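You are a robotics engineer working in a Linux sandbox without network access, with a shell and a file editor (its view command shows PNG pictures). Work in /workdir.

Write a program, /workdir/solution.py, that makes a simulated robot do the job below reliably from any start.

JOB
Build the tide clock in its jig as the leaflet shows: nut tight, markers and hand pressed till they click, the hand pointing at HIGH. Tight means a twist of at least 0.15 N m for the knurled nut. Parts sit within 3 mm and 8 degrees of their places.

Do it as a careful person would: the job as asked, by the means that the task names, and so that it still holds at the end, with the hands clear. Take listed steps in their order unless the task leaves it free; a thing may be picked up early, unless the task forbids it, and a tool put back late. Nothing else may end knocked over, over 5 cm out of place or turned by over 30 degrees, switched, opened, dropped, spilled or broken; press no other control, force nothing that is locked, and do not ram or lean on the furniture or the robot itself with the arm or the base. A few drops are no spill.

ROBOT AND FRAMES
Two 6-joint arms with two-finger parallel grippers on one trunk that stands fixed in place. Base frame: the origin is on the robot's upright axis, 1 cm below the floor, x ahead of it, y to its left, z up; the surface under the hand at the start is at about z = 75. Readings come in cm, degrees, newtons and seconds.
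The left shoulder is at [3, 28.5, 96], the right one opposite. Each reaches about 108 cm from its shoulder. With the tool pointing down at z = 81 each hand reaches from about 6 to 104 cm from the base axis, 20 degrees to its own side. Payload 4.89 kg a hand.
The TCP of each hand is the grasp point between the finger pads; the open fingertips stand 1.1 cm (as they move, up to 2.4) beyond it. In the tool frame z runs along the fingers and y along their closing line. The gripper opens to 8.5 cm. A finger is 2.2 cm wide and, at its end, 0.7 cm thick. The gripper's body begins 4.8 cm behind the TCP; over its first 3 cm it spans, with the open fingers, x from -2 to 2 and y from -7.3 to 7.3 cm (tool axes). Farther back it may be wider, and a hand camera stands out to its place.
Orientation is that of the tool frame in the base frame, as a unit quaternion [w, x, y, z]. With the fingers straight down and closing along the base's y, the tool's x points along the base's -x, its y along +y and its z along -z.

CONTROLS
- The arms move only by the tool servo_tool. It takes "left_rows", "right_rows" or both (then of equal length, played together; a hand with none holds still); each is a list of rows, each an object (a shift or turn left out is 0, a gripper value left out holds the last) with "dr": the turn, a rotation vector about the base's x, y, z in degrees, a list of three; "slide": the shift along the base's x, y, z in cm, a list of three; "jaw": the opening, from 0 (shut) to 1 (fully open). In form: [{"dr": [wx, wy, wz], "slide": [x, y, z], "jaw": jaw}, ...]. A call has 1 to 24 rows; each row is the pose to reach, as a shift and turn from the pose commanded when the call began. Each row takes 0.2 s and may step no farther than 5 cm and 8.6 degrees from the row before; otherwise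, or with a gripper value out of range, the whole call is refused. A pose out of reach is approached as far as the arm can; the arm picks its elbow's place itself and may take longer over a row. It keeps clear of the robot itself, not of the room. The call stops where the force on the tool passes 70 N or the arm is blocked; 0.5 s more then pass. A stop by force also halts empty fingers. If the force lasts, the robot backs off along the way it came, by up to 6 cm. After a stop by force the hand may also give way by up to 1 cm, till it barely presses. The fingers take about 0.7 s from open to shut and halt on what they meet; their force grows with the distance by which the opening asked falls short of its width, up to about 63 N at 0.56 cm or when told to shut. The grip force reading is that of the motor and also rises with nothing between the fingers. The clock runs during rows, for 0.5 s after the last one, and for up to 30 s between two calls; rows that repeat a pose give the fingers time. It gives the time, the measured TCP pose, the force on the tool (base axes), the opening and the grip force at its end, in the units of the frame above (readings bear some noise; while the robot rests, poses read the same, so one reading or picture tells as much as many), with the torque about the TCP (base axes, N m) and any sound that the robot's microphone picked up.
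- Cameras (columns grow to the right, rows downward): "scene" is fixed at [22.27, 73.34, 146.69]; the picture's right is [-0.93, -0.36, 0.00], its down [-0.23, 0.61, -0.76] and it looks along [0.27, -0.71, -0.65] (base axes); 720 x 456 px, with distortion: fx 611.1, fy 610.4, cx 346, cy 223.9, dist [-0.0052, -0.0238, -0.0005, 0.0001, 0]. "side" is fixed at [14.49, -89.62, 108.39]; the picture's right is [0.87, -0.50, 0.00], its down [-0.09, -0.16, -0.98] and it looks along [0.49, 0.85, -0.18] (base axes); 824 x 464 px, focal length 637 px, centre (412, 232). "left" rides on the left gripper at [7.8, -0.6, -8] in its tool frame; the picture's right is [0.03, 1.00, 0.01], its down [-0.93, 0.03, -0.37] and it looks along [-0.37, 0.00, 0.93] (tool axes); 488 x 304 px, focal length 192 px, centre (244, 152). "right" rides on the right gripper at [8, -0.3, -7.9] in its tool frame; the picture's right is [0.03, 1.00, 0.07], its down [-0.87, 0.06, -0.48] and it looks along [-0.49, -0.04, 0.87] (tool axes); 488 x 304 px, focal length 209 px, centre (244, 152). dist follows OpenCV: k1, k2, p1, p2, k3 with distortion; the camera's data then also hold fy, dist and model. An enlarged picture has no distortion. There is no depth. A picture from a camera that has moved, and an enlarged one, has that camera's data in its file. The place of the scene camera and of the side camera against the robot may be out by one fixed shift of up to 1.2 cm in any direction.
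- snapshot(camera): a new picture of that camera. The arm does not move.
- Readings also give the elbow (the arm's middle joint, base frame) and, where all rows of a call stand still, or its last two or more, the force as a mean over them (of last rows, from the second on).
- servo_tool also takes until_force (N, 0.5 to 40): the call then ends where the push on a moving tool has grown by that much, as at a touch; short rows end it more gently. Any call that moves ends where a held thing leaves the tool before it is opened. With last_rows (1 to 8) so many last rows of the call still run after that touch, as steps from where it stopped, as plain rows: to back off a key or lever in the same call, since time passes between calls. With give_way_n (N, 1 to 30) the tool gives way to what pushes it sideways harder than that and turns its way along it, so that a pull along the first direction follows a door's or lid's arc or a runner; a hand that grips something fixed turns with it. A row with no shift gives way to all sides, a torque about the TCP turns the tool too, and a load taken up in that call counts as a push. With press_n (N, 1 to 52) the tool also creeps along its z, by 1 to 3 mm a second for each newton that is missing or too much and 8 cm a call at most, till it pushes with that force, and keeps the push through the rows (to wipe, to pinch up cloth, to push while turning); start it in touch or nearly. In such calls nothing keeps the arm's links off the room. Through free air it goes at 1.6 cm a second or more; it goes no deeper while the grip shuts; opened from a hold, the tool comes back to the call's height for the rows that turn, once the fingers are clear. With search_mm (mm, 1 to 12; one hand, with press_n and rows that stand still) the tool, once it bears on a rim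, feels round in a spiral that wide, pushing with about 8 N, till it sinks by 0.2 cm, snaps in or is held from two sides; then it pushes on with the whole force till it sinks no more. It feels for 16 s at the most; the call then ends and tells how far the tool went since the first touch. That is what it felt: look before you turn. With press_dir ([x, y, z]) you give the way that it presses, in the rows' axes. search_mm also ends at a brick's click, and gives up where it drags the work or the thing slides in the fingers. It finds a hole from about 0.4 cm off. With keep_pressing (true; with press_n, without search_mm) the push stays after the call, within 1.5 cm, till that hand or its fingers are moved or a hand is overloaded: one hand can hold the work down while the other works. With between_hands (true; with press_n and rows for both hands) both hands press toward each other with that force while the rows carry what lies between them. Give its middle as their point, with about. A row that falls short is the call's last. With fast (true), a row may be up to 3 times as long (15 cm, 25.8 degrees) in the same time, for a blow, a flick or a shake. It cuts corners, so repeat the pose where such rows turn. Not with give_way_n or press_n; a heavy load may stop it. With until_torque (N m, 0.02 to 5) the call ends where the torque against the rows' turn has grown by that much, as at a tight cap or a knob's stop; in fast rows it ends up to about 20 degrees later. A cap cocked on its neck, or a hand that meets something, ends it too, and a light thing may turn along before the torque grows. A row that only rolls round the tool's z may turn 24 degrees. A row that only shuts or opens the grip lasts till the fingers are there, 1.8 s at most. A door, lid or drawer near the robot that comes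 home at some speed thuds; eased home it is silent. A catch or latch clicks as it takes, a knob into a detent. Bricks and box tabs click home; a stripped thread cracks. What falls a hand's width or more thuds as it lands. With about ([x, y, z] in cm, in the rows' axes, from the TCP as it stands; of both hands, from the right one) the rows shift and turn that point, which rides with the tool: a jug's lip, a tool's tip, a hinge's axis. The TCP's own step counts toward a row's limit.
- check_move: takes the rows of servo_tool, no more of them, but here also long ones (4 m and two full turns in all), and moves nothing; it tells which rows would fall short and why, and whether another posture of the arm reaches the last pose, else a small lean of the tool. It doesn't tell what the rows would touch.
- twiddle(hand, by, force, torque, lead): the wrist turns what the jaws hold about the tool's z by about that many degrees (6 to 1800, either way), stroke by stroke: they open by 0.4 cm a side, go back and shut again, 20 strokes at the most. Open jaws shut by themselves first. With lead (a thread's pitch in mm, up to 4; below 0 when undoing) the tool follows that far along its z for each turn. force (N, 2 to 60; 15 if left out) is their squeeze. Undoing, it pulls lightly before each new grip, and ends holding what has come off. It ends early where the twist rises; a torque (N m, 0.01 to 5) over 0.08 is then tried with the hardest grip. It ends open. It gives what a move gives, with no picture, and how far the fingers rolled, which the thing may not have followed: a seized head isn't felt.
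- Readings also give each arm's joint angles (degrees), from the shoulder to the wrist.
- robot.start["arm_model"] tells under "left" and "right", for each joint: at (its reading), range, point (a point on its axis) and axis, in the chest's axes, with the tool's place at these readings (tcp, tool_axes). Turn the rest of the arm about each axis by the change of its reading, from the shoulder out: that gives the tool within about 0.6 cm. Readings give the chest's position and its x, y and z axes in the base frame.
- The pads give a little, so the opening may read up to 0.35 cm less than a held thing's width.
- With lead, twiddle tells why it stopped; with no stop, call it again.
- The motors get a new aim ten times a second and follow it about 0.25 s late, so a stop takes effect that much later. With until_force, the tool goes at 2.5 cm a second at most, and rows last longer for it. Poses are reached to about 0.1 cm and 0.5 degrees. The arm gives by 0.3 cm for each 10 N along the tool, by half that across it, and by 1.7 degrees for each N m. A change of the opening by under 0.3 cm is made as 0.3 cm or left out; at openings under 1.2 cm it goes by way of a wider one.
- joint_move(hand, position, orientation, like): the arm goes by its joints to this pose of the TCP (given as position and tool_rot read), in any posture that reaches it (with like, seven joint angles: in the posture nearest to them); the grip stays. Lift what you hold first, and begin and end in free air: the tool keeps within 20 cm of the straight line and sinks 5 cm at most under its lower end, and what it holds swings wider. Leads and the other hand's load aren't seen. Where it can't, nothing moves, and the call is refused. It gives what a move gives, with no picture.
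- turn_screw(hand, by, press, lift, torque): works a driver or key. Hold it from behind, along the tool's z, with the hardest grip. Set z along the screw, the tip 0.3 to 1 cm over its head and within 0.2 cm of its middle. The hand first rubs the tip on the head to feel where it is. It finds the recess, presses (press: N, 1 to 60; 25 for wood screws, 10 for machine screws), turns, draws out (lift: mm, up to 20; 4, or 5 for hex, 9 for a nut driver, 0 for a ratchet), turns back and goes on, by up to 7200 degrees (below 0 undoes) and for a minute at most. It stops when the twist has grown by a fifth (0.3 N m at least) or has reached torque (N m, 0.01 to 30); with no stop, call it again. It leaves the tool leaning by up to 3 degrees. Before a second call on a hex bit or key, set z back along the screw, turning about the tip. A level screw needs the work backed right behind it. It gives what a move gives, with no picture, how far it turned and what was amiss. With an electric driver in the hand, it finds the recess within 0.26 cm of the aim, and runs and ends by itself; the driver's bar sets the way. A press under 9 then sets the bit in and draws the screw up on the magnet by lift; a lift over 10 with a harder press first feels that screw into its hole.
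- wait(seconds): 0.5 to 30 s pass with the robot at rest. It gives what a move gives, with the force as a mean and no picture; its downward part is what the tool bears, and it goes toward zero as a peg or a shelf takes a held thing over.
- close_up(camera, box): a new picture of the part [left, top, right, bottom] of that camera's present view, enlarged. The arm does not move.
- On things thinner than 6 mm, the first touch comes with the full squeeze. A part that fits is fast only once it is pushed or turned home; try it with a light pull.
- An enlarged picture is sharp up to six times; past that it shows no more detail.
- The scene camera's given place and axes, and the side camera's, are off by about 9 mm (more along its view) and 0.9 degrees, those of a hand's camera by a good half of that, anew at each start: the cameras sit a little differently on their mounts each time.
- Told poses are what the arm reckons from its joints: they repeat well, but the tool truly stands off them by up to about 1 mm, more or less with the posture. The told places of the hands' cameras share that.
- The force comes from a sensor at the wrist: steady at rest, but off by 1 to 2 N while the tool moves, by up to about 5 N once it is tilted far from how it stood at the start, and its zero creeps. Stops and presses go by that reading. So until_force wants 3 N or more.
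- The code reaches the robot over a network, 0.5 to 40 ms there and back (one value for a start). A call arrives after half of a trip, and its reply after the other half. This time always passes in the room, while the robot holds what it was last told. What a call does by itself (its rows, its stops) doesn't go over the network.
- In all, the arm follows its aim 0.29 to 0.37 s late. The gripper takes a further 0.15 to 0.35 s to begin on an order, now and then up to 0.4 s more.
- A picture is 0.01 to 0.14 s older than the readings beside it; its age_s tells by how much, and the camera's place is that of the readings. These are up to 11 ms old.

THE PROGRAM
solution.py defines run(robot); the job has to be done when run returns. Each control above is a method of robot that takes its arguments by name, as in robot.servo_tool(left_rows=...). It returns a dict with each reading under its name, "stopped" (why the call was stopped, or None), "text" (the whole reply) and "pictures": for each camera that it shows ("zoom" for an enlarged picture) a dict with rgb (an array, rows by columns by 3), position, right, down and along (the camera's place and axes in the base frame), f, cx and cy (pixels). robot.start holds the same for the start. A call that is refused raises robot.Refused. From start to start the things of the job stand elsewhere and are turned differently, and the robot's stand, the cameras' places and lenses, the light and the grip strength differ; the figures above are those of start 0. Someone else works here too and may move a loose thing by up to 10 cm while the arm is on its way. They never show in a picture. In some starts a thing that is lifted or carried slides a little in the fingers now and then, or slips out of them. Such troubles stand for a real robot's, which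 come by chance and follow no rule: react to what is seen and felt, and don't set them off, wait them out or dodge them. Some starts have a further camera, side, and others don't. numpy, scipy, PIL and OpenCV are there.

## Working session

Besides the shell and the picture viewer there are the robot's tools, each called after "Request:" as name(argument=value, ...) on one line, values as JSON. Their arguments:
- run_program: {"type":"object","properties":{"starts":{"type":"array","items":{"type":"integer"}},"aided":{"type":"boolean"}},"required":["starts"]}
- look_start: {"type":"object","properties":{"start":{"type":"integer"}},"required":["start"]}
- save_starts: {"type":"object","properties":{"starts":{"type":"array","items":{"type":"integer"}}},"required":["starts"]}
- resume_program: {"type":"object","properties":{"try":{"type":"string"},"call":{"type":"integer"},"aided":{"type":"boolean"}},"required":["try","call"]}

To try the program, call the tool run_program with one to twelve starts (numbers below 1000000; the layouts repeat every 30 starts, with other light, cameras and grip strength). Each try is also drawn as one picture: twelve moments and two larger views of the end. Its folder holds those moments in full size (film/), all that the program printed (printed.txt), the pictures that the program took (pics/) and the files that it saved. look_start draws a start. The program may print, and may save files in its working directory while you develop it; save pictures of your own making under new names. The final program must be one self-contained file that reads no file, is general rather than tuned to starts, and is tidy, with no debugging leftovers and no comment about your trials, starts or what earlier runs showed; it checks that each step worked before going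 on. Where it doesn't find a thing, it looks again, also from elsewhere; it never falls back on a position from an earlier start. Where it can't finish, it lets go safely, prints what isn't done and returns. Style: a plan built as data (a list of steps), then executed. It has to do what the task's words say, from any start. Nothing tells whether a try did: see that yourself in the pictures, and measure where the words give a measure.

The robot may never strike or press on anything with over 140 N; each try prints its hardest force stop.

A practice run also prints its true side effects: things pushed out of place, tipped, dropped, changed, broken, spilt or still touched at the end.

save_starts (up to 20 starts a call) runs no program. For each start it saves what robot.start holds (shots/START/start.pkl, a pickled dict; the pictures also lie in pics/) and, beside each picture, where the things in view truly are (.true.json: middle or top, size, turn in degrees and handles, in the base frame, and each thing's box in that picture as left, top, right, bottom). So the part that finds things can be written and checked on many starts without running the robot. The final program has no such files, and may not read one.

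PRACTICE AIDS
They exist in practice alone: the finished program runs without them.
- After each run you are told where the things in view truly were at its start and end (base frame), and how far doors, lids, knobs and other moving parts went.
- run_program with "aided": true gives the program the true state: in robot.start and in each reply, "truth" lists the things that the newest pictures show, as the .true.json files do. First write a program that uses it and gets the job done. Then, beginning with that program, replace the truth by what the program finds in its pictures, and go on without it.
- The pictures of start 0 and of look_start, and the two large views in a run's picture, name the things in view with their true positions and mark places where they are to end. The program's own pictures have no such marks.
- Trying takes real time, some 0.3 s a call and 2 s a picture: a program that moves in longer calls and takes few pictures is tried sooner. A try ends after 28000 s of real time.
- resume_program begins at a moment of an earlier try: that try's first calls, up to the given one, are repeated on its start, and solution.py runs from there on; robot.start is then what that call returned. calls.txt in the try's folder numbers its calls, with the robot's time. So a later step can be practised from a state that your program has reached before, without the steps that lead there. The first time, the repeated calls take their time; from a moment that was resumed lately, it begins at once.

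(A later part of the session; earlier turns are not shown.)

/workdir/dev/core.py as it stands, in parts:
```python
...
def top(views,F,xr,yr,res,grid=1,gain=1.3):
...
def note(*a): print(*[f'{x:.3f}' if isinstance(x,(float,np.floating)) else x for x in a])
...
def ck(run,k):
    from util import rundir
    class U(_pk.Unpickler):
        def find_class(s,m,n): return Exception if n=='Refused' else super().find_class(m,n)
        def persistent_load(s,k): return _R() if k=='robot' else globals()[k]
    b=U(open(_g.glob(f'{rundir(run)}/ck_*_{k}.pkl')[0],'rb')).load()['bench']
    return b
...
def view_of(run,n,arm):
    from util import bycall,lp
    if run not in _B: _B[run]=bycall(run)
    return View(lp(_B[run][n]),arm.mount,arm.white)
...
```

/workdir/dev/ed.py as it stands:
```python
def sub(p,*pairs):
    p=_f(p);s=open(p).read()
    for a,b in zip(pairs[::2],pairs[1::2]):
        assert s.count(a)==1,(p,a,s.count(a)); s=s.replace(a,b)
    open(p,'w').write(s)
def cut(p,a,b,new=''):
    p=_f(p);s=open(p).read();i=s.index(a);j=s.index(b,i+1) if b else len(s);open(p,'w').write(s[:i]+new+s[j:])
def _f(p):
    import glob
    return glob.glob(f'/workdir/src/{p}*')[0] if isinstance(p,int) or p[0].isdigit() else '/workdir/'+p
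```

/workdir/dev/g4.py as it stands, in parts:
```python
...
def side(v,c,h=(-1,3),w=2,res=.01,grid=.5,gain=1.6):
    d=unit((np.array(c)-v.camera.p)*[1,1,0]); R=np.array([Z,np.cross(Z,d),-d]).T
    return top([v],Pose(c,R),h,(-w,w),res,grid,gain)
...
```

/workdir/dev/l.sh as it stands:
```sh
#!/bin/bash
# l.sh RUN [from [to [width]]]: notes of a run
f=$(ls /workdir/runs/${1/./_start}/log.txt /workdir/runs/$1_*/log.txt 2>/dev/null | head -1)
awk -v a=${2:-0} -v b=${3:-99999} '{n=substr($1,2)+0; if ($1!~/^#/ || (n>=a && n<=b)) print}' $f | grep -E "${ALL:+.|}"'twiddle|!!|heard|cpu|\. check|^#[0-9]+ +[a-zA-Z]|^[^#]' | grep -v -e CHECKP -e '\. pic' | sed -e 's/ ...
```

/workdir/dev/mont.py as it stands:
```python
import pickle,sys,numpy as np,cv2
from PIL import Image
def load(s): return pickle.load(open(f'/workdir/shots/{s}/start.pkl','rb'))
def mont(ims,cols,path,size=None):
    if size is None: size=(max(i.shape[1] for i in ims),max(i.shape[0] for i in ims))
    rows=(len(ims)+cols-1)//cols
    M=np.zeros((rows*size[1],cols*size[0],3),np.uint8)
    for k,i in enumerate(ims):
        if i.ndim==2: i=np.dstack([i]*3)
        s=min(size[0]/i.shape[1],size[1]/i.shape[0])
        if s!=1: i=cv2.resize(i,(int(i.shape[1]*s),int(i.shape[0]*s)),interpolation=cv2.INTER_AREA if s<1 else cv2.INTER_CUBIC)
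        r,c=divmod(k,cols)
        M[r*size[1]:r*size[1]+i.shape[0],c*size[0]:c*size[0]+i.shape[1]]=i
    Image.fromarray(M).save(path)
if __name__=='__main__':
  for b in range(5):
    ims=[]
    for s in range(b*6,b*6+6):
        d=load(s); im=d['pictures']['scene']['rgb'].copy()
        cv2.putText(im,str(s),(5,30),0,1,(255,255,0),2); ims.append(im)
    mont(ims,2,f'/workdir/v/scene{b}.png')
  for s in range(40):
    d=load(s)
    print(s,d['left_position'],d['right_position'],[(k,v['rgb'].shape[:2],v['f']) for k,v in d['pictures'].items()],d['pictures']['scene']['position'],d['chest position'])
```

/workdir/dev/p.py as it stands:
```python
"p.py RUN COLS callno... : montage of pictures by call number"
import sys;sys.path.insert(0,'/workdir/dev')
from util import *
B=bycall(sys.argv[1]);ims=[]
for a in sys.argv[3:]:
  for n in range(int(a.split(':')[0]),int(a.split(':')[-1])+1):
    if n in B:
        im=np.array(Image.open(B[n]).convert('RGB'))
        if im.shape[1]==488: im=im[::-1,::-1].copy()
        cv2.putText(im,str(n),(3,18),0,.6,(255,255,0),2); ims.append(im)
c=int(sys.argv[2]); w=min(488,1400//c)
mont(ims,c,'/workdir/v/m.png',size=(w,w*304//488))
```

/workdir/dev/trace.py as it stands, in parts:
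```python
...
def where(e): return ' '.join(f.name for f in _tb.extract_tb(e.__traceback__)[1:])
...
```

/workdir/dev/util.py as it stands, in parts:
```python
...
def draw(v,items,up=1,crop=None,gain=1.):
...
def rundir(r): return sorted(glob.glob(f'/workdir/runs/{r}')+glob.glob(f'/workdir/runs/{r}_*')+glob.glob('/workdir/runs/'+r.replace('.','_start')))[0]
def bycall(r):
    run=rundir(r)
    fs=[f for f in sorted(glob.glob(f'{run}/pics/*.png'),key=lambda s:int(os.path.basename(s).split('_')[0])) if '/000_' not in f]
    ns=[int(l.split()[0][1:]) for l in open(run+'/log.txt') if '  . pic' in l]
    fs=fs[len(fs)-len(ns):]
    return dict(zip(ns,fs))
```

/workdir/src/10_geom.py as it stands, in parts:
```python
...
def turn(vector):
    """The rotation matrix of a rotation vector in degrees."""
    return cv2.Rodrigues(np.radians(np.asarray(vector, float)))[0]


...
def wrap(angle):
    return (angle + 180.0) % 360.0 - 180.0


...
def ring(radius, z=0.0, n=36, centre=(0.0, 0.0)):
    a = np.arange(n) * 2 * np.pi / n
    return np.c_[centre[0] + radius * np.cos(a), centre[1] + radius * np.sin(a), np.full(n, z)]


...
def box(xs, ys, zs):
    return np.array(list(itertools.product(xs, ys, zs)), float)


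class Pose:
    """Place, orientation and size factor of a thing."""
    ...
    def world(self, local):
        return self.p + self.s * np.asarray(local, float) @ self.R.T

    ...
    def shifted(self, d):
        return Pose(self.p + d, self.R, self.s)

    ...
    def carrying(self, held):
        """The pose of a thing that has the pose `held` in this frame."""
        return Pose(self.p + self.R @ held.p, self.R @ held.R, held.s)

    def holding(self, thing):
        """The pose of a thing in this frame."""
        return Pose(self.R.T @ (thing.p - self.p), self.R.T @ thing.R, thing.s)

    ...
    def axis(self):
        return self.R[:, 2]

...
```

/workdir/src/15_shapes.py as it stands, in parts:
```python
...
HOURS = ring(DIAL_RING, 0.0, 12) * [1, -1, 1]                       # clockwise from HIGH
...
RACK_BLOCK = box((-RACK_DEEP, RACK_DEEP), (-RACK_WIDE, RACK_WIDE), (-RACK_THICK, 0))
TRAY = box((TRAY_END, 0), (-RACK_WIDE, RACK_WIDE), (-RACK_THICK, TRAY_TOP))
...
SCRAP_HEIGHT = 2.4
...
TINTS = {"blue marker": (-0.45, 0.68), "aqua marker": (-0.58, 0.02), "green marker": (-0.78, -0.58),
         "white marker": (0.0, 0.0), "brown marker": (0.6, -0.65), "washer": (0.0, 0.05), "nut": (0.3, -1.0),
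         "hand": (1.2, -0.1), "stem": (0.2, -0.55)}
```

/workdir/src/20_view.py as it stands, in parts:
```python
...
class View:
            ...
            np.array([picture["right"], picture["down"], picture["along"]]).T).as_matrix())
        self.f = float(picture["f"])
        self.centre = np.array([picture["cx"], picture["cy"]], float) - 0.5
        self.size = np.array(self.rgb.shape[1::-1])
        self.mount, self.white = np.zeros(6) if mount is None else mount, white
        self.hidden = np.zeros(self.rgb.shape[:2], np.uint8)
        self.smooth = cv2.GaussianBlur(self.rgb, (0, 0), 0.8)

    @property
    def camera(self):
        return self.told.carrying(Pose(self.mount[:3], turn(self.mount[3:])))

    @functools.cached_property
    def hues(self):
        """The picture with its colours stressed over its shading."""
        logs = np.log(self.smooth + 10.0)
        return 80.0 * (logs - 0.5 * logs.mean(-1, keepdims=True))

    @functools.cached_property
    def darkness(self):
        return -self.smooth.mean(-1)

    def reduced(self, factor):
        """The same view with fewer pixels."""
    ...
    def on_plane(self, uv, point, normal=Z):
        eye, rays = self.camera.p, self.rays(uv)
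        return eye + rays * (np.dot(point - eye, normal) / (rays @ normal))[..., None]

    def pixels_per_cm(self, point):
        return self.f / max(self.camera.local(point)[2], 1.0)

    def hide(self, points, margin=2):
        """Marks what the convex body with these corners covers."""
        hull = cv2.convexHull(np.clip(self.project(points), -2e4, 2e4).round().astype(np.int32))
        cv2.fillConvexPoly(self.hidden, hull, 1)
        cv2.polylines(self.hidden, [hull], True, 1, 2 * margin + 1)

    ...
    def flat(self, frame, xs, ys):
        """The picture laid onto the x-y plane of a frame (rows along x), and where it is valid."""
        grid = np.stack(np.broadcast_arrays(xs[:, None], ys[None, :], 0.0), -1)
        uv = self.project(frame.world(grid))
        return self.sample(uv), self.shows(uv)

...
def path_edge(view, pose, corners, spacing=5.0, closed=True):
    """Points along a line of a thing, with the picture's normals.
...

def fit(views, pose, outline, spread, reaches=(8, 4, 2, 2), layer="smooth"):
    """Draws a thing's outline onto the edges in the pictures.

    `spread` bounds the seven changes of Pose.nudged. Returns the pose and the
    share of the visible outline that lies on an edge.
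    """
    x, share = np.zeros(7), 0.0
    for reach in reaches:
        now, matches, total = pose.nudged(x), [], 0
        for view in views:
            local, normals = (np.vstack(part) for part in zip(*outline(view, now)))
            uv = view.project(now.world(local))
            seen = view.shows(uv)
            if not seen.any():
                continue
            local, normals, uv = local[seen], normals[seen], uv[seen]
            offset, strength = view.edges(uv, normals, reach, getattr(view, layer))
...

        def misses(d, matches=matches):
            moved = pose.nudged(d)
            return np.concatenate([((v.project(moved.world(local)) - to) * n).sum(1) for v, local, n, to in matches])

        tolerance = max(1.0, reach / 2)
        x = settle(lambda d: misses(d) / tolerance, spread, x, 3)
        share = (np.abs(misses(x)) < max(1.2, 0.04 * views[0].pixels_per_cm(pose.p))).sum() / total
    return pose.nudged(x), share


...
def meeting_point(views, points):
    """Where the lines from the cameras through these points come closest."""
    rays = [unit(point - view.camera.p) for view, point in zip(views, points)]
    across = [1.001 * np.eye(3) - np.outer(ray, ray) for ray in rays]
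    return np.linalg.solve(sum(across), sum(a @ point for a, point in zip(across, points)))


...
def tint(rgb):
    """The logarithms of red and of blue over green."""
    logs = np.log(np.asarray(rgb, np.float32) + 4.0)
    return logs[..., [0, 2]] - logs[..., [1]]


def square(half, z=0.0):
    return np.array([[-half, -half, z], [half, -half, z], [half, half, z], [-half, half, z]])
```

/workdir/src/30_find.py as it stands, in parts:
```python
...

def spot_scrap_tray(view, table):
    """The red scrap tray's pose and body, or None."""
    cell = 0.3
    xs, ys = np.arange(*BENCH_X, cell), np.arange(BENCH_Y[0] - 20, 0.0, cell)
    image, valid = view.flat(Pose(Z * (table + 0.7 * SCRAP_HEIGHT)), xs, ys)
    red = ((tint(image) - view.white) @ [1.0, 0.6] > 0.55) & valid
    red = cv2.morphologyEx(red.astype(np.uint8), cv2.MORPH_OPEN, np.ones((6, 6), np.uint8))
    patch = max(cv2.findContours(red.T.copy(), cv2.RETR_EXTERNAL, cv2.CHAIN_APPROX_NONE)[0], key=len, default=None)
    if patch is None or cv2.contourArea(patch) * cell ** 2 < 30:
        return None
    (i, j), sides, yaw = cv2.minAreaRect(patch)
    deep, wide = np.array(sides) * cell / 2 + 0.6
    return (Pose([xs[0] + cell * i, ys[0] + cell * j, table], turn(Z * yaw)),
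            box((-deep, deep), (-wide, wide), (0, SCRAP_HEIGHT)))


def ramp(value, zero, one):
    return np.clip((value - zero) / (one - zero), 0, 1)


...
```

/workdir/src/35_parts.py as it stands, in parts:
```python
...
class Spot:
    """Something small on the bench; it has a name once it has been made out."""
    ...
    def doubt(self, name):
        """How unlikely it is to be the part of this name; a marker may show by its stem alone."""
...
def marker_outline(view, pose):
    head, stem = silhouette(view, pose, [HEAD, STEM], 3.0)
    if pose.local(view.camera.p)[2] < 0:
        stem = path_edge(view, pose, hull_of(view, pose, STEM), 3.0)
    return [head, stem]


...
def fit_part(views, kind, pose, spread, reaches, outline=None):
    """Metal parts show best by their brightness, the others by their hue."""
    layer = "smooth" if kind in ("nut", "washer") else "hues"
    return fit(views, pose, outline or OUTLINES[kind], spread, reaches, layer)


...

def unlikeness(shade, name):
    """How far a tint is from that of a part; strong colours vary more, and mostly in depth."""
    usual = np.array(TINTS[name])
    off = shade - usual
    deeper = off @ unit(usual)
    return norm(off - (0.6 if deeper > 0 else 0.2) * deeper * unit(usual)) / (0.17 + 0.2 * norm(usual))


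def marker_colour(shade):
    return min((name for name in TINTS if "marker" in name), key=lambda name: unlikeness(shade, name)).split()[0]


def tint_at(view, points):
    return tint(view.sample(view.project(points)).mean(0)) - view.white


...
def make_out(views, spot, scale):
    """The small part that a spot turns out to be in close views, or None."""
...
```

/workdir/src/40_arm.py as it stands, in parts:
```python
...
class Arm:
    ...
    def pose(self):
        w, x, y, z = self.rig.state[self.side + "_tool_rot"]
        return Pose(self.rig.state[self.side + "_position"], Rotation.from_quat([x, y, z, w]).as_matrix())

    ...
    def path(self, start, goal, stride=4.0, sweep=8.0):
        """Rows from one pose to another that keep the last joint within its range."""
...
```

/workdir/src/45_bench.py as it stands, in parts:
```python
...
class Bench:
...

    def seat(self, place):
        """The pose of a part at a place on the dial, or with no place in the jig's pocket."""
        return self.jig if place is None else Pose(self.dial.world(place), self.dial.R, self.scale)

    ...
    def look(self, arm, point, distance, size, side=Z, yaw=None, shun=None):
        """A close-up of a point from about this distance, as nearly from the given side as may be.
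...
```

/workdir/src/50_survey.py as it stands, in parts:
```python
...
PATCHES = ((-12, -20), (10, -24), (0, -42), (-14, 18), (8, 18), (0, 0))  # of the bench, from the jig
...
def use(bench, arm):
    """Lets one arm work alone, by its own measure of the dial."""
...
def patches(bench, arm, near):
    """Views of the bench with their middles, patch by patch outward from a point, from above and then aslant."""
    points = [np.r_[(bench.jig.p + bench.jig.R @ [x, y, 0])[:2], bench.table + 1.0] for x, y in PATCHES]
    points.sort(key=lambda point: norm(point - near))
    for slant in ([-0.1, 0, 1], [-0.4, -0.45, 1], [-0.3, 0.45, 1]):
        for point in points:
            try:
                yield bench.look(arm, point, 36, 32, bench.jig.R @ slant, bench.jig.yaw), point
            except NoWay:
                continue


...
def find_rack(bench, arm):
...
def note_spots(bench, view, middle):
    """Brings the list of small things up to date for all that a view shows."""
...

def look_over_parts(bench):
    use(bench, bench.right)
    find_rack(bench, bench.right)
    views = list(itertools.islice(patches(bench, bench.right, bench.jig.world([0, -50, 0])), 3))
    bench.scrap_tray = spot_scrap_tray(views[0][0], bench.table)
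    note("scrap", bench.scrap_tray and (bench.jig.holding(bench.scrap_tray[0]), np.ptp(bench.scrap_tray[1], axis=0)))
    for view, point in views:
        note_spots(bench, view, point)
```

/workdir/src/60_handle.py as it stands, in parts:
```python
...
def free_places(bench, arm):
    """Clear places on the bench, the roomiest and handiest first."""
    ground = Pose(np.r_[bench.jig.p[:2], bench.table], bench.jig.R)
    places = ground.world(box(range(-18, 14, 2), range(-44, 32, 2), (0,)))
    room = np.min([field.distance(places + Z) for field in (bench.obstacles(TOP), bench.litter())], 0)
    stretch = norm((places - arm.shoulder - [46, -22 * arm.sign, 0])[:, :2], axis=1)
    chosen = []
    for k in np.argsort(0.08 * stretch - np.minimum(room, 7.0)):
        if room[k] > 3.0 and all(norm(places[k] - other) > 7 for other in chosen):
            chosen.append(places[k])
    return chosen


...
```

```bash
cd /workdir && cat > dev/i2.py <<'E'
from core import *
from util import *
import colorsys,re
def hsv(t,g=None):
    r,b=np.exp(t);h,s,v=colorsys.rgb_to_hsv(r,1,b);return f'{wrap(h*360-100)+100:4.0f}/{s*100:2.0f}'
for d in sorted(glob.glob('../runs/0[2-9]*')):
    run=os.path.basename(d)
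    try: b=ck(run,18)
    except Exception: continue
    B=bycall(run);n=max(B);v=view_of(run,n,b.arm)
    steps=eval([l for l in open(d+'/log.txt') if '[[(' in l][0].split(' ',1)[1])
    C={}
    for st in steps:
        for h,c in st: C.setdefault(c,[]).append(tint_at(v,b.dial.world(HOURS[h]+ring(.5,1.3,12))))
    C['hand']=[tint_at(v,b.dial.world(ring(.3,2.5,12)))]
    C['nut']=[tint_at(v,b.dial.world(np.array([[0,.95,1],[0,-.95,1]])))]
    print(run[4:],b.arm.side[0],' '.join(f'{k[:2]} {hsv(np.mean(C[k],0))}' for k in sorted(C)),'|',' '.join(str(np.mean(C[k],0).round(2)).replace(' ','') for k in sorted(C)))
E
cd dev && python i2.py
```

```text
start32 l aq  195/52 bl  228/67 br   30/71 gr  141/55 ha    3/80 nu   37/74 wh  175/ 1 | [-0.60.14] [-0.340.79] [0.43-0.79] [-0.8-0.44] [1.41-0.21] [0.33-1.03] [-0.01-0.]
start33 r aq  190/54 bl  226/71 br   26/66 gr  138/57 ha   -1/76 nu   41/88 wh  231/ 1 | [-0.680.09] [-0.440.78] [0.47-0.61] [-0.83-0.5] [1.430.05] [0.33-1.78] [-0.0.01]
start34 r aq  181/45 bl  222/66 br   21/55 gr  130/48 ha    2/69 nu   31/60 wh  120/ 1 | [-0.590.01] [-0.460.63] [0.44-0.37] [-0.65-0.5] [1.09-0.08] [0.34-0.58] [-0.01-0.01]
start37 r aq  177/40 bl  220/64 br   13/49 gr  122/44 ha   11/86 nu   39/66 wh  210/ 8 | [-0.52-0.02] [-0.470.54] [0.48-0.18] [-0.57-0.55] [1.2-0.76] [0.27-0.82] [-0.040.04]
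start38 r aq  191/48 bl  225/64 br   24/59 gr  136/50 ha   -1/78 nu   38/68 wh  226/ 3 | [-0.570.09] [-0.360.66] [0.43-0.46] [-0.7-0.46] [1.510.03] [0.28-0.86] [-0.010.02]
start39 r aq  189/42 bl  225/62 br   22/51 gr  135/45 ha  -12/71 nu   30/66 wh  251/ 2 | [-0.470.07] [-0.340.62] [0.39-0.33] [-0.6-0.42] [1.230.41] [0.4-0.66] [0.0.02]
start40 r aq  189/49 bl  224/68 br   23/62 gr  133/52 ha   -6/73 nu   33/67 wh  246/ 3 | [-0.610.07] [-0.440.7] [0.48-0.48] [-0.74-0.53] [1.330.23] [0.36-0.74] [0.0.03]
start61 r aq  180/53 bl  220/75 br   15/60 gr  126/58 ha    2/77 nu   41/69 wh  264/ 3 | [-0.75-0.] [-0.70.7] [0.59-0.33] [-0.87-0.74] [1.38-0.08] [0.24-0.91] [0.010.03]
start65 r aq  184/45 bl  222/67 br   17/54 gr  128/49 ha    9/69 nu   41/69 wh  267/ 4 | [-0.560.03] [-0.480.63] [0.49-0.28] [-0.67-0.55] [0.9-0.28] [0.25-0.92] [0.020.04]
start66 r aq  195/49 bl  228/65 br   27/61 gr  142/51 ha    1/73 nu   37/71 wh  233/ 2 | [-0.550.13] [-0.310.73] [0.4-0.54] [-0.72-0.39] [1.27-0.05] [0.31-0.93] [-0.0.02]
```

```bash
cd /workdir/dev && python - <<'E'
from ed import *
sub(20,'''def square(half''','''def chroma(shade):
    """A tint as a complex number: its angle is the hue, its length the depth of the colour."""
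    rgb = np.insert(np.exp(shade), 1, 1.0, axis=-1)
    return rgb @ np.exp(2j * np.pi * np.arange(3) / 3) / rgb.max(-1)


def square(half''')
cut(35,'def unlikeness','def marker_colour','''def unlikeness(shade, name):
    """How far a tint is from that of a part; strong colours vary more, and mostly in depth."""
    usual = chroma(TINTS[name])
    off = (chroma(shade) - usual) * np.exp(-1j * np.angle(usual))
    leeway = np.where(off.real > 0, 0.4, 0.8) if abs(usual) > 0.2 else 1.0
    return np.hypot(leeway * off.real, off.imag) / (0.15 + 0.2 * abs(usual))


''')
cut(15,'TINTS =',None,'''TINTS = {"blue marker": (-0.45, 0.68), "aqua marker": (-0.58, 0.05), "green marker": (-0.74, -0.54),
         "white marker": (0.0, 0.0), "brown marker": (0.52, -0.52), "washer": (0.0, 0.05), "nut": (0.3, -1.0),
         "hand": (1.25, -0.08), "stem": (0.2, -0.55)}


''')
cut(30,'def spot_scrap_tray','def ramp','''def spot_scrap_tray(view, ground):
    """The pose and body of the red scrap tray to the right of this frame on the bench, or None."""
    cell = 0.3
    xs, ys = np.arange(-22.0, 26.0, cell), np.arange(-76.0, -30.0, cell)
    image, valid = view.flat(ground.shifted(0.7 * SCRAP_HEIGHT * Z), xs, ys)
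    colour = chroma(tint(image) - view.white)
    red = (np.abs(colour) > 0.45) & (np.abs(np.angle(colour, True)) < 24) & valid
    red = cv2.morphologyEx(red.astype(np.uint8), cv2.MORPH_OPEN, np.ones((4, 4), np.uint8))
    outlines = cv2.findContours(red.T.copy(), cv2.RETR_EXTERNAL, cv2.CHAIN_APPROX_NONE)[0]
    patch = max(outlines, key=cv2.contourArea, default=None)
    if patch is None or cv2.contourArea(patch) * cell ** 2 < 30:
        return None
    (i, j), sides, yaw = cv2.minAreaRect(patch)
    deep, wide = np.array(sides) * cell / 2 + 0.6
    return (ground.carrying(Pose([xs[0] + cell * i, ys[0] + cell * j, 0], turn(Z * yaw))),
            box((-deep, deep), (-wide, wide), (0, SCRAP_HEIGHT)))


''')
sub(45,'''    def seat(self, place):''','''    @property
    def ground(self):
        """The jig's frame at the level of the bench top."""
        return Pose(np.r_[self.jig.p[:2], self.table], self.jig.R)

    def seat(self, place):''')
sub(60,'''    ground = Pose(np.r_[bench.jig.p[:2], bench.table], bench.jig.R)
    places = ground.world(''','''    places = bench.ground.world(''')
sub(50,'''    points = [np.r_[(bench.jig.p + bench.jig.R @ [x, y, 0])[:2], bench.table + 1.0] for x, y in PATCHES]
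    points.sort(key=lambda point: norm(point - near))
''','''    points = sorted((bench.ground.world([x, y, 1.0]) for x, y in PATCHES), key=lambda point: norm(point - near))
''')
cut(50,'def look_over_parts',None,'''def look_over_parts(bench):
    arm = bench.right
    use(bench, arm)
    find_rack(bench, arm)
    view = bench.look(arm, bench.ground.world([0, -52, 0]), 36, 36, Z - 0.1 * X, bench.jig.yaw)
    view.hide(bench.rack.world(np.vstack([RACK_BLOCK + Z, TRAY])), 6)
    bench.scrap_tray = spot_scrap_tray(view, bench.ground)
    note("scrap", bench.scrap_tray and (bench.jig.holding(bench.scrap_tray[0]), np.ptp(bench.scrap_tray[1], axis=0)))
    for view, point in itertools.islice(patches(bench, arm, bench.ground.world([0, -50, 0])), 3):
        note_spots(bench, view, point)


''')
E
cat > i3.py <<'E'
from core import *
from util import *
import re
ims=[]
for d in sorted(glob.glob('../runs/0[2-9]*')):
    run=os.path.basename(d)
    L=open(d+'/log.txt').read()
    m=re.findall(r"leaflet reads \S+ (\[.*?\]) (\[.*?\]) \[(.*?)\]",L,re.S)[-1]
    sh=np.array(m[2].split(),float).reshape(-1,2);old=eval(m[0])
    mar=min(sorted(unlikeness(s,n) for n in TINTS if 'marker' in n)[1]-min(unlikeness(s,n) for n in TINTS if 'marker' in n) for s in sh)
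    print(run,[marker_colour(s) for s in sh]==old,round(float(mar),2),{c:(round(float(abs(chroma(s))),2),int(np.angle(chroma(s),True))) for c,s in zip(old,sh)})
    try: b=ck(run,3)
    except Exception: continue
    n=int(re.findall(r'#(\d+) scrap',L)[-1]);B=bycall(run);n=sorted(k for k in B if k<=n)[-3]
    v=view_of(run,n,b.right)
    v.hide(b.rack.world(np.vstack([RACK_BLOCK + Z, TRAY])), 6)
    s=spot_scrap_tray(v,b.ground)
    ims.append(draw(v,[(s[0],[path_edge(v,s[0],s[1][[1,3,7,5]],2)])] if s else []))
mont(ims,4,'../v/m.png',size=(350,218))
E
python i3.py
```

```text
020_start31 True 1.08 {'blue': (0.59, -137), 'green': (0.49, 127), 'white': (0.03, 120), 'brown': (0.47, 16), 'aqua': (0.46, 175)}
020_start32 True 0.71 {'blue': (0.6, -128), 'aqua': (0.47, -165), 'white': (0.03, 120), 'brown': (0.57, 29), 'green': (0.46, 144)}
020_start33 True 1.11 {'blue': (0.64, -137), 'aqua': (0.54, 175), 'white': (0.04, 106), 'brown': (0.53, 17), 'green': (0.56, 126)}
020_start34 True 0.7 {'blue': (0.58, -139), 'aqua': (0.45, 169), 'white': (0.04, 106), 'brown': (0.45, 13), 'green': (0.49, 122)}
020_start35 True 1.17 {'blue': (0.62, -132), 'aqua': (0.52, -173), 'white': (0.04, 120), 'brown': (0.53, 24), 'green': (0.5, 138)}
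020_start36 True 1.17 {'blue': (0.65, -133), 'aqua': (0.55, -175), 'white': (0.04, 106), 'brown': (0.58, 23), 'green': (0.55, 136)}
021_start37 True 1.29 {'blue': (0.57, -133), 'aqua': (0.45, -174), 'white': (0.02, 120), 'brown': (0.48, 22), 'green': (0.44, 134)}
021_start38 True 1.22 {'blue': (0.6, -135), 'green': (0.48, 129), 'white': (0.03, 120), 'brown': (0.49, 18), 'aqua': (0.48, 178)}
021_start39 True 1.22 {'blue': (0.55, -136), 'green': (0.43, 126), 'white': (0.02, 120), 'brown': (0.45, 16), 'aqua': (0.43, 178)}
021_start40 True 1.16 {'blue': (0.64, -132), 'aqua': (0.53, -175), 'white': (0.03, 90), 'brown': (0.61, 24), 'green': (0.55, 131)}
021_start41 True 1.17 {'blue': (0.61, -136), 'green': (0.51, 129), 'white': (0.04, 106), 'brown': (0.51, 19), 'aqua': (0.51, 179)}
021_start61 True 1.09 {'blue': (0.63, -138), 'green': (0.53, 124), 'white': (0.04, 106), 'brown': (0.5, 14), 'aqua': (0.5, 175)}
021_start65 True 1.22 {'blue': (0.59, -136), 'aqua': (0.48, 178), 'white': (0.03, 120), 'brown': (0.49, 18), 'green': (0.48, 129)}
021_start66 True 1.01 {'blue': (0.64, -138), 'aqua': (0.53, 174), 'white': (0.04, 106), 'brown': (0.53, 14), 'green': (0.56, 124)}
```

View /workdir/v/m.png

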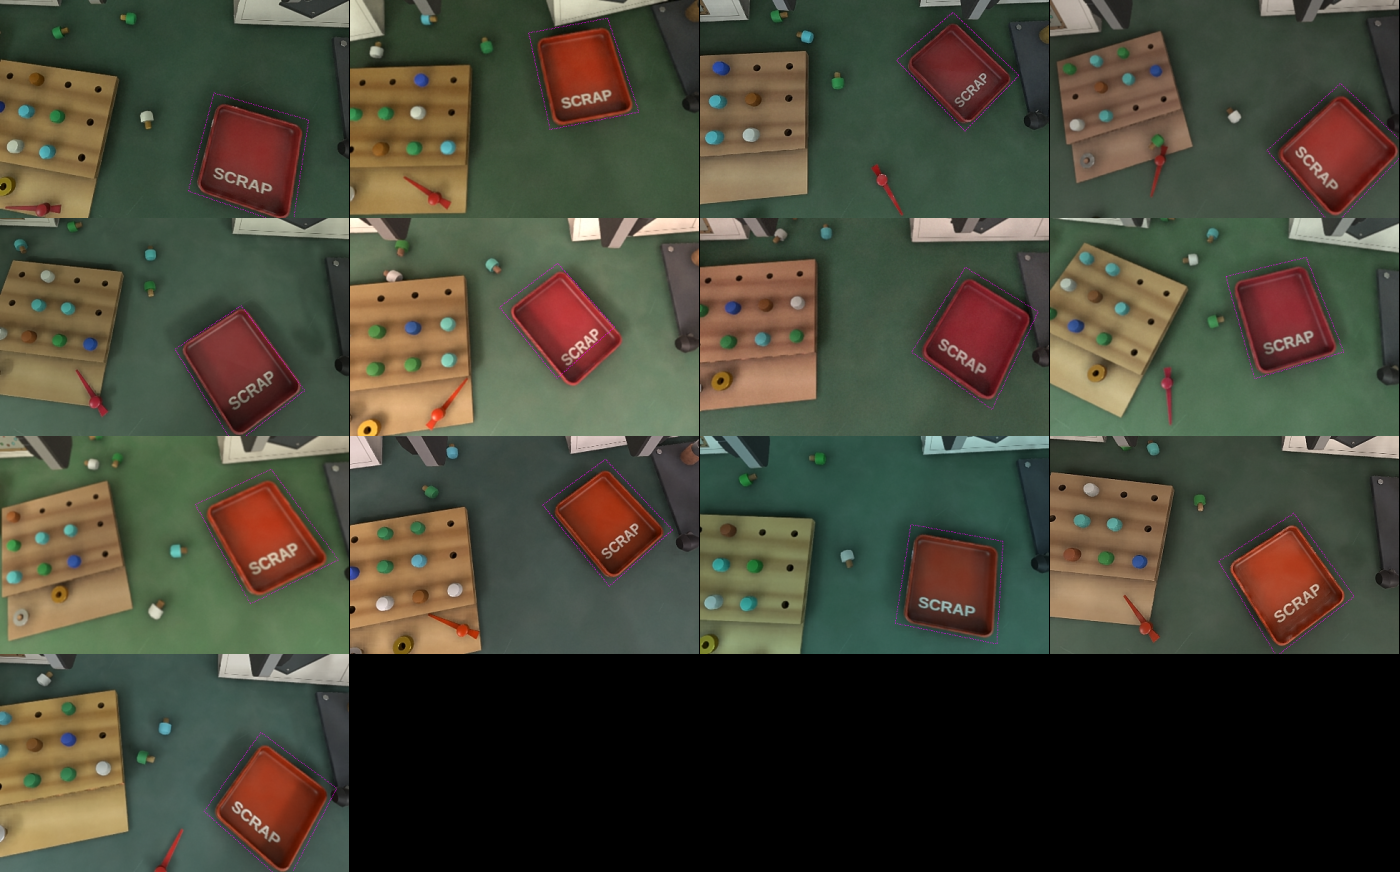

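```bash
cd /workdir/dev && python - <<'E'
from ed import *
cut(50,'def look_over_parts',None,'''def look_over_parts(bench):
    use(bench, bench.right)
    find_rack(bench, bench.right)
    views = list(itertools.islice(patches(bench, bench.right, bench.ground.world(-50 * Y)), 3))
    outermost = views[0][0].reduced(2)
    outermost.hide(bench.rack.world(np.vstack([RACK_BLOCK + Z, TRAY])))
    bench.scrap_tray = spot_scrap_tray(outermost, bench.ground)
    note("scrap", bench.scrap_tray and (bench.jig.holding(bench.scrap_tray[0]), np.ptp(bench.scrap_tray[1], axis=0)))
    for view, point in views:
        note_spots(bench, view, point)


''')
sub(30,'(np.abs(np.angle(colour, True)) < 24)','(np.abs(np.angle(colour, True) + 5) < 30)')
E
cat > i4.py <<'E'
from core import *
from util import *
for d in sorted(glob.glob('../runs/0[2-9]*')):
    run=os.path.basename(d)
    try: b=ck(run,3)
    except Exception: continue
    o=[]
    for s in sorted(b.spots,key=lambda s:-s.strength):
        if s.seat: continue
        r=sorted((s.doubt(n),n) for n in TINTS if n not in('stem','washer'))
        if r[0][0]<1.3 or s.strength>.37: o.append(f"{s.strength:.2f}:"+'/'.join(f'{n[:2]}{x:.1f}' for x,n in r[:3] if x<1.3 or n==r[0][1]))
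    print(run[9:],' '.join(o))
E
python i4.py
```

```text
31 0.74:nu0.3/br1.0 0.71:gr0.4 0.67:gr0.5 0.63:ha0.4/br1.0 0.60:aq0.3/bl1.1 0.59:aq0.4/bl1.0 0.53:nu0.6/br0.7/aq1.0 0.50:nu0.8/br1.0/aq1.3 0.44:wh0.1 0.37:gr1.0 0.24:wh1.1 0.21:wh1.3
32 0.92:nu0.0/br0.8/aq1.2 0.74:ha0.1/br0.9 0.71:aq0.3/bl1.0 0.63:aq0.3/bl1.1 0.55:aq0.2/bl1.1 0.53:gr0.3 0.50:wh0.0 0.40:ha0.5/br0.5/nu1.2
33 1.39:nu0.2/br1.1 0.99:ha0.1/br1.1 0.75:ha0.3/br0.8 0.65:gr0.2 0.63:gr0.2 0.60:ha0.7/br0.7/nu1.3 0.58:aq0.1/bl1.3 0.55:aq0.1/bl1.3 0.46:wh0.1 0.43:br0.6/ha0.8/nu1.1 0.25:wh1.1
34 0.88:gr0.2 0.74:nu0.3/br0.5/aq1.2 0.58:gr0.2 0.50:ha0.4/br0.7 0.47:aq0.1 0.37:br0.7/ha0.9/nu1.2 0.36:wh0.1
35 0.97:ha0.4/br1.2 0.79:nu0.4/br0.4/ha1.2 0.73:gr0.1 0.67:gr0.0 0.67:gr0.0 0.48:aq0.1/bl1.3 0.48:aq0.0
37 0.74:ha0.4/br0.6 0.49:gr0.4 0.48:br0.4/ha0.5/nu1.1 0.47:nu0.2/br0.7/aq1.1 0.40:aq0.4/gr1.3 0.38:wh0.2 0.33:aq0.6
38 1.01:ha0.1/br1.1 1.01:ha0.2/br0.9 0.76:nu0.1/br0.9/aq1.2 0.65:ha0.4/br0.7 0.52:aq0.0/bl1.3 0.45:gr0.2 0.43:wh0.1 0.41:br1.0/nu1.0 0.39:aq0.1/bl1.2 0.37:aq0.1/bl1.2
39 1.01:ha0.5/br1.3 0.51:nu0.3/br0.5/ha1.2 0.44:gr0.2 0.41:wh0.1 0.38:aq0.1/bl1.3 0.37:gr0.3
40 1.16:ha0.3/br1.1 0.60:nu0.1/br0.6/aq1.2 0.55:br0.6/ha0.7/nu1.2 0.53:gr0.1 0.50:gr0.0 0.47:aq0.1/bl1.3 0.47:wh0.2 0.42:wh0.1 0.37:nu0.9/br0.9 0.36:nu0.9/br0.9 0.27:br1.2
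41 0.97:nu0.4/br1.2 0.90:br0.5/ha0.6/nu1.2 0.60:br0.9/nu1.2/ha1.3 0.57:gr0.3 0.47:aq0.2/bl1.1 0.43:aq0.2/bl1.1 0.42:aq0.2/bl1.1 0.37:br0.3/ha0.6/nu1.0 0.35:br1.1/nu1.1 0.31:br0.8/ha1.0
61 0.83:gr0.3 0.77:gr0.2 0.74:ha0.0/br1.0 0.56:nu0.2/br0.9/aq1.2 0.53:aq0.2 0.50:aq0.3 0.42:br0.7/nu1.0/ha1.2 0.37:wh0.1 0.37:gr1.0/wh1.1
65 0.77:nu0.3/br0.8/aq1.1 0.64:gr0.1 0.64:ha0.3/br0.6/nu1.3 0.64:gr0.2 0.59:gr0.2 0.57:br0.5/ha0.6/nu1.2 0.45:aq0.2 0.43:aq0.1 0.31:br0.8/ha0.9
66 1.00:ha0.1/br1.0 0.89:nu0.1/br0.8/aq1.1 0.78:ha0.3/br0.8 0.54:gr0.4 0.54:ha0.6/br0.7 0.38:wh0.1 0.38:aq0.3/bl1.1 0.37:aq0.3/bl1.1 0.29:br0.9/ha1.1 0.21:wh1.3
```

```bash
cd /workdir/dev && nproc && cat > i5.py <<'E'
from core import *
import core
from util import *
import re,time,multiprocessing as mp
cv2.setNumThreads(1)
def job(a):
    run,n,kind,p,share,shade,tilt=a
    b=ck(run,3);B=bycall(run);ns=sorted(k for k in B if k<=n)[-2:]
    L=open(rundir(run)+'/log.txt').read()
    arm=b.left if re.search(rf'#{ns[1]} +\. pic left',L) else b.right
    views=[view_of(run,k,arm) for k in ns]
    mid=meeting_point(views,[v.on_plane(v.size/2,p) for v in views])
    out=[];core.note=lambda *a:out.append(a)
    t=time.time();part=make_out(views,Spot(mid,shade,1.0),b.scale)
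    o=out[-1]
    if o[1]!=kind or norm(o[2].p-p)>.2 or (share>.5)!=(o[3]>.5) or kind=='hand': return f'{run} {n} {kind} {p} t{tilt} {share} -> {o[1]} {o[2]} {o[3]:.2f} {time.time()-t:.1f}s'
jobs=[]
for d in sorted(glob.glob(sys.argv[1])):
    run=os.path.basename(d)
    for m in re.finditer(r'#(\d+) made out (\w+) <\[(.*?)\].*?tilt(.*?)> (\S+) \[(.*?)\]',open(d+'/log.txt').read()):
        jobs.append((run,int(m[1]),m[2],np.array(m[3].split(),float),float(m[5]),np.array(m[6].split(),float),m[4]))
print(len(jobs))
with mp.Pool() as P:
    for r in P.map(job,jobs,1):
        if r: print(r)
E
OMP_NUM_THREADS=1 OPENBLAS_NUM_THREADS=1 python i5.py '../runs/02*'
```

```text
2
132
020_start32 679 hand [ 41.47 -15.72  73.98] t0.0 0.864 -> hand <[ 41.47 -15.72  73.98] yaw55.7 tilt0.0> 0.86 1.1s
020_start33 627 hand [ 57.06 -39.74  73.25] t0.0 0.912 -> hand <[ 57.06 -39.74  73.25] yaw-148.0 tilt0.0> 0.91 1.1s
020_start34 624 hand [ 55.84 -33.    74.39] t0.0 0.696 -> hand <[ 55.84 -33.    74.39] yaw164.7 tilt0.0> 0.70 1.1s
020_start34 647 hand [ 45.79 -21.19  74.17] t0.0 0.898 -> hand <[ 45.79 -21.19  74.17] yaw-138.0 tilt0.0> 0.90 1.1s
021_start37 633 hand [ 49.71 -20.35  73.7 ] t0.0 0.788 -> hand <[ 49.71 -20.35  73.7 ] yaw-36.1 tilt0.0> 0.80 1.1s
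021_start38 579 marker [ 45.57 -17.6   74.45] t120.6 0.717 -> marker <[ 45.57 -17.6   74.44] axis-130.0 tilt121.2> 0.40 0.4s
021_start38 665 hand [ 33.65 -25.24  72.97] t14.4 0.481 -> marker <[ 33.56 -25.3   73.69] axis-95.0 tilt78.5> 0.39 1.0s
021_start38 671 hand [ 33.47 -26.18  73.18] t0.0 0.895 -> hand <[ 33.47 -26.18  73.18] yaw-98.4 tilt0.0> 0.90 0.7s
021_start39 631 hand [ 43.12 -33.25  73.1 ] t0.0 0.824 -> hand <[ 43.12 -33.25  73.1 ] yaw-170.4 tilt0.0> 0.82 0.7s
021_start40 639 hand [ 40.53 -22.64  73.93] t0.0 0.895 -> hand <[ 40.53 -22.64  73.93] yaw93.6 tilt0.0> 0.89 0.7s
021_start41 658 nut [ 63.31 -30.61  76.35] t90.0 0.469 -> nut <[ 62.92 -30.42  76.76] axis31.9 tilt90.0> 0.39 1.1s
021_start41 670 marker [ 56.53 -37.07  75.33] t99.3 0.5 -> marker <[ 56.53 -37.07  75.34] axis-60.5 tilt99.2> 0.50 1.1s
021_start41 676 hand [ 52.52 -36.99  77.36] t112.2 0.599 -> hand <[ 52.5  -36.99  77.34] axis33.6 tilt108.5> 0.64 1.1s
021_start41 691 hand [ 51.84 -37.07  77.33] t115.1 0.614 -> hand <[ 51.82 -37.07  77.31] axis34.1 tilt115.3> 0.63 1.1s
021_start41 705 hand [ 51.68 -37.51  77.16] t112.6 0.46 -> hand <[ 51.71 -37.49  77.48] axis35.0 tilt113.8> 0.57 1.1s
021_start41 738 hand [ 51.65 -37.54  77.28] t113.3 0.62 -> hand <[ 51.71 -37.54  77.38] axis34.9 tilt109.7> 0.58 1.1s
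021_start61 636 hand [ 44.68 -27.17  75.  ] t0.0 0.778 -> hand <[ 44.68 -27.17  75.  ] yaw90.5 tilt0.0> 0.78 1.1s
021_start65 634 hand [ 33.51 -39.64  75.23] t0.0 0.905 -> hand <[ 33.51 -39.64  75.23] yaw40.9 tilt0.0> 0.91 1.1s
021_start66 623 hand [ 38.32 -45.5   74.93] t0.0 0.914 -> hand <[ 38.32 -45.5   74.93] yaw-28.1 tilt0.0> 0.91 1.0s
```

```bash
cd /workdir && python dev/p.py 021.38 4 574:579 660:666; dev/l.sh 021.38 570 612 200
```

```text
#571 . t902.7 R[51.04 0.4 81.21] F[-4.5 -2.3 18.1] T[-0.16 -0.01 0.02] w0.0 g53.8 {'heard': 'snap'}
#572 pressed -0.054
#573 STEP press the aqua marker in at 10 o'clock
#579 made out marker <[ 45.57 -17.6 74.45] axis-130 tilt120.6> 0.717 [-0.58 0.09]
#582 take aqua marker <[ 45.57 -17.6 74.45] axis-130 tilt120.6> right <[ 45.8 -18.92 76.26] axis110 tilt165.0> 0.122 3.503 False
#583 stands aqua marker [ 0.03 -0.02 0. ] 0.745
#586 gripped 1.800 1.772
#590 lay down aqua marker <[ 36.22 -15.38 74.01] axis72 tilt88.1>
#600 made out marker <[ 35.7 -15.41 74.1 ] axis96 tilt90.0> 0.934 [-0.56 0.11]
#603 take aqua marker <[ 35.7 -15.41 74.1 ] axis96 tilt90.0> right <[ 35.47 -13.27 75.6 ] axis-84 tilt128.0> 6.254 2.872 True
#604 stands aqua marker [-0. -0.02 0. ] 1.000
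#606 gripped 1.730 1.772
#609 bring aqua marker <[58.69 -1.32 79.62] axis108 tilt142.0>
#610 regauge aqua marker [ 0.05 -0. 0.04] 0.992 0.839 [0.04 0. 0.03] [-1.34 6.95 -2.84] 0.984
#610 seat [ 0.02 0. -0. ] 0.356
```

View /workdir/v/m.png

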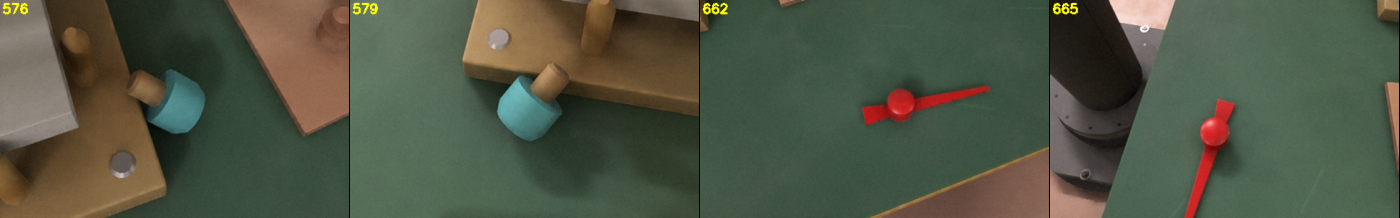

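```bash
cd /workdir/dev && cat > i6.py <<'E'
from core import *
from util import *
run='021.38';b=ck(run,3);views=[view_of(run,k,b.right) for k in(576,579)]
mid=meeting_point(views,[v.on_plane(v.size/2,np.array([45.57,-17.6,74.45])) for v in views])
import core;out=[];core.note=lambda *a:(out.append(a),print(*a))
for d in (0,.1,.2,-.2): make_out(views,Spot(mid+d,np.array([-.58,.09]),1),b.scale)
p=out[0][2]
for r in ((2,),(3,),(3,3),(2,2,2)): print(r,fit_part(views,'marker',p,(.3,.3,.3,15,15,15,0),r))
print(fit_part(views,'marker',p,(.3,.3,.3,15,15,15,0.03),(5,3,3)),b.scale,[v.pixels_per_cm(p.p) for v in views])
mont([draw(v,[(p,marker_outline(v,p))],3,(p.p,3.6)) for v in views],2,'../v/m.png',size=(450,450))
E
python i6.py
```

```text
made out marker <[ 45.57 -17.6   74.44] axis-130.0 tilt121.2> 0.3953488372093023 [-0.583  0.089]
made out marker <[ 45.57 -17.6   74.45] axis-129.6 tilt120.4> 0.7868217054263565 [-0.58   0.091]
made out marker <[ 45.57 -17.6   74.45] axis-129.5 tilt120.6> 0.4669260700389105 [-0.58   0.091]
made out marker <[ 45.57 -17.6   74.44] axis-129.7 tilt121.0> 0.6821705426356589 [-0.582  0.09 ]
(2,) (<[ 45.57 -17.6   74.45] axis-130.0 tilt121.4>, np.float64(0.7587548638132295))
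(3,) (<[ 45.57 -17.6   74.44] axis-129.7 tilt121.6>, np.float64(0.22178988326848248))
(3, 3) (<[ 45.57 -17.6   74.44] axis-129.7 tilt121.7>, np.float64(0.3798449612403101))
(2, 2, 2) (<[ 45.57 -17.6   74.44] axis-129.8 tilt121.1>, np.float64(0.75390625))
(<[ 45.58 -17.6   74.43] axis-129.7 tilt121.9>, np.float64(0.6872586872586872)) 1.042362452511569 [np.float64(44.089319699617135), np.float64(44.0956411603946)]
```

View /workdir/v/m.png

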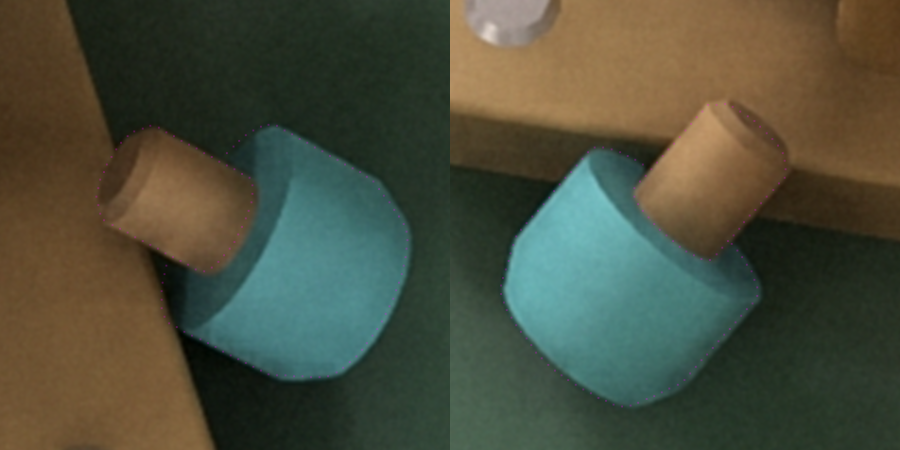

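```bash
cd /workdir/dev && python - <<'E'
from ed import *
sub(20,'def fit(views, pose, outline, spread, reaches=(8, 4, 2, 2), layer="smooth"):','def fit(views, pose, outline, spread, reaches=(8, 4, 2, 2), layer="smooth", is_round=False):',
'''    `spread` bounds the seven changes of Pose.nudged. Returns the pose and the
    share of the visible outline that lies on an edge.
    """
''','''    `spread` bounds the seven changes of Pose.nudged; a round thing is not spun about its
    axis. Returns the pose and the share of the visible outline that lies on an edge.
    """
    def nudged(d):
        return pose.nudged(np.r_[d[:3], d[3:6] - is_round * pose.axis * (pose.axis @ d[3:6]), d[6]])

''','now, matches, total = pose.nudged(x), [], 0','now, matches, total = nudged(x), [], 0','moved = pose.nudged(d)','moved = nudged(d)','    return pose.nudged(x), share','    return nudged(x), share')
sub(35,'spread, reaches, layer)','spread, reaches, layer, kind in ("marker", "nut", "washer"))')
E
python i6.py; sed -i "s/ or kind=='hand':/ or o[3]<.7:/" i5.py; OMP_NUM_THREADS=1 OPENBLAS_NUM_THREADS=1 python i5.py '../runs/02*'
```

```text
made out marker <[ 45.56 -17.62  74.47] axis-130.1 tilt120.1> 0.765625 [-0.583  0.089]
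made out marker <[ 45.56 -17.62  74.47] axis-130.1 tilt120.1> 0.765625 [-0.58   0.091]
made out marker <[ 45.56 -17.62  74.47] axis-130.1 tilt120.1> 0.77734375 [-0.58   0.091]
made out marker <[ 45.56 -17.61  74.47] axis-130.0 tilt120.3> 0.76953125 [-0.582  0.09 ]
(2,) (<[ 45.56 -17.62  74.47] axis-130.0 tilt119.5>, np.float64(0.76953125))
(3,) (<[ 45.56 -17.61  74.46] axis-129.9 tilt120.2>, np.float64(0.72265625))
(3, 3) (<[ 45.56 -17.61  74.46] axis-129.9 tilt120.5>, np.float64(0.71484375))
(2, 2, 2) (<[ 45.56 -17.61  74.47] axis-129.9 tilt119.3>, np.float64(0.76171875))
(<[ 45.58 -17.6   74.43] axis-129.5 tilt122.2>, np.float64(0.8188679245283019)) 1.042362452511569 [np.float64(44.156252244490524), np.float64(44.179105133484036)]
132
020_start34 624 hand [ 55.84 -33.    74.39] t0.0 0.696 -> hand <[ 55.84 -33.    74.39] yaw164.7 tilt0.0> 0.70 1.2s
021_start38 665 hand [ 33.65 -25.24  72.97] t14.4 0.481 -> marker <[ 33.56 -25.29  73.67] axis-94.8 tilt79.1> 0.42 1.3s
021_start41 658 nut [ 63.31 -30.61  76.35] t90.0 0.469 -> nut <[ 63.13 -30.55  76.73] axis69.9 tilt90.0> 0.54 1.2s
021_start41 670 marker [ 56.53 -37.07  75.33] t99.3 0.5 -> marker <[ 56.53 -37.07  75.34] axis-60.6 tilt99.3> 0.51 1.1s
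021_start41 676 hand [ 52.52 -36.99  77.36] t112.2 0.599 -> hand <[ 52.5  -36.99  77.34] axis33.6 tilt108.5> 0.64 1.1s
021_start41 691 hand [ 51.84 -37.07  77.33] t115.1 0.614 -> hand <[ 51.82 -37.07  77.31] axis34.1 tilt115.3> 0.63 1.2s
021_start41 705 hand [ 51.68 -37.51  77.16] t112.6 0.46 -> hand <[ 51.71 -37.49  77.48] axis35.0 tilt113.8> 0.57 1.2s
021_start41 738 hand [ 51.65 -37.54  77.28] t113.3 0.62 -> hand <[ 51.71 -37.54  77.38] axis34.9 tilt109.7> 0.58 1.2s
```

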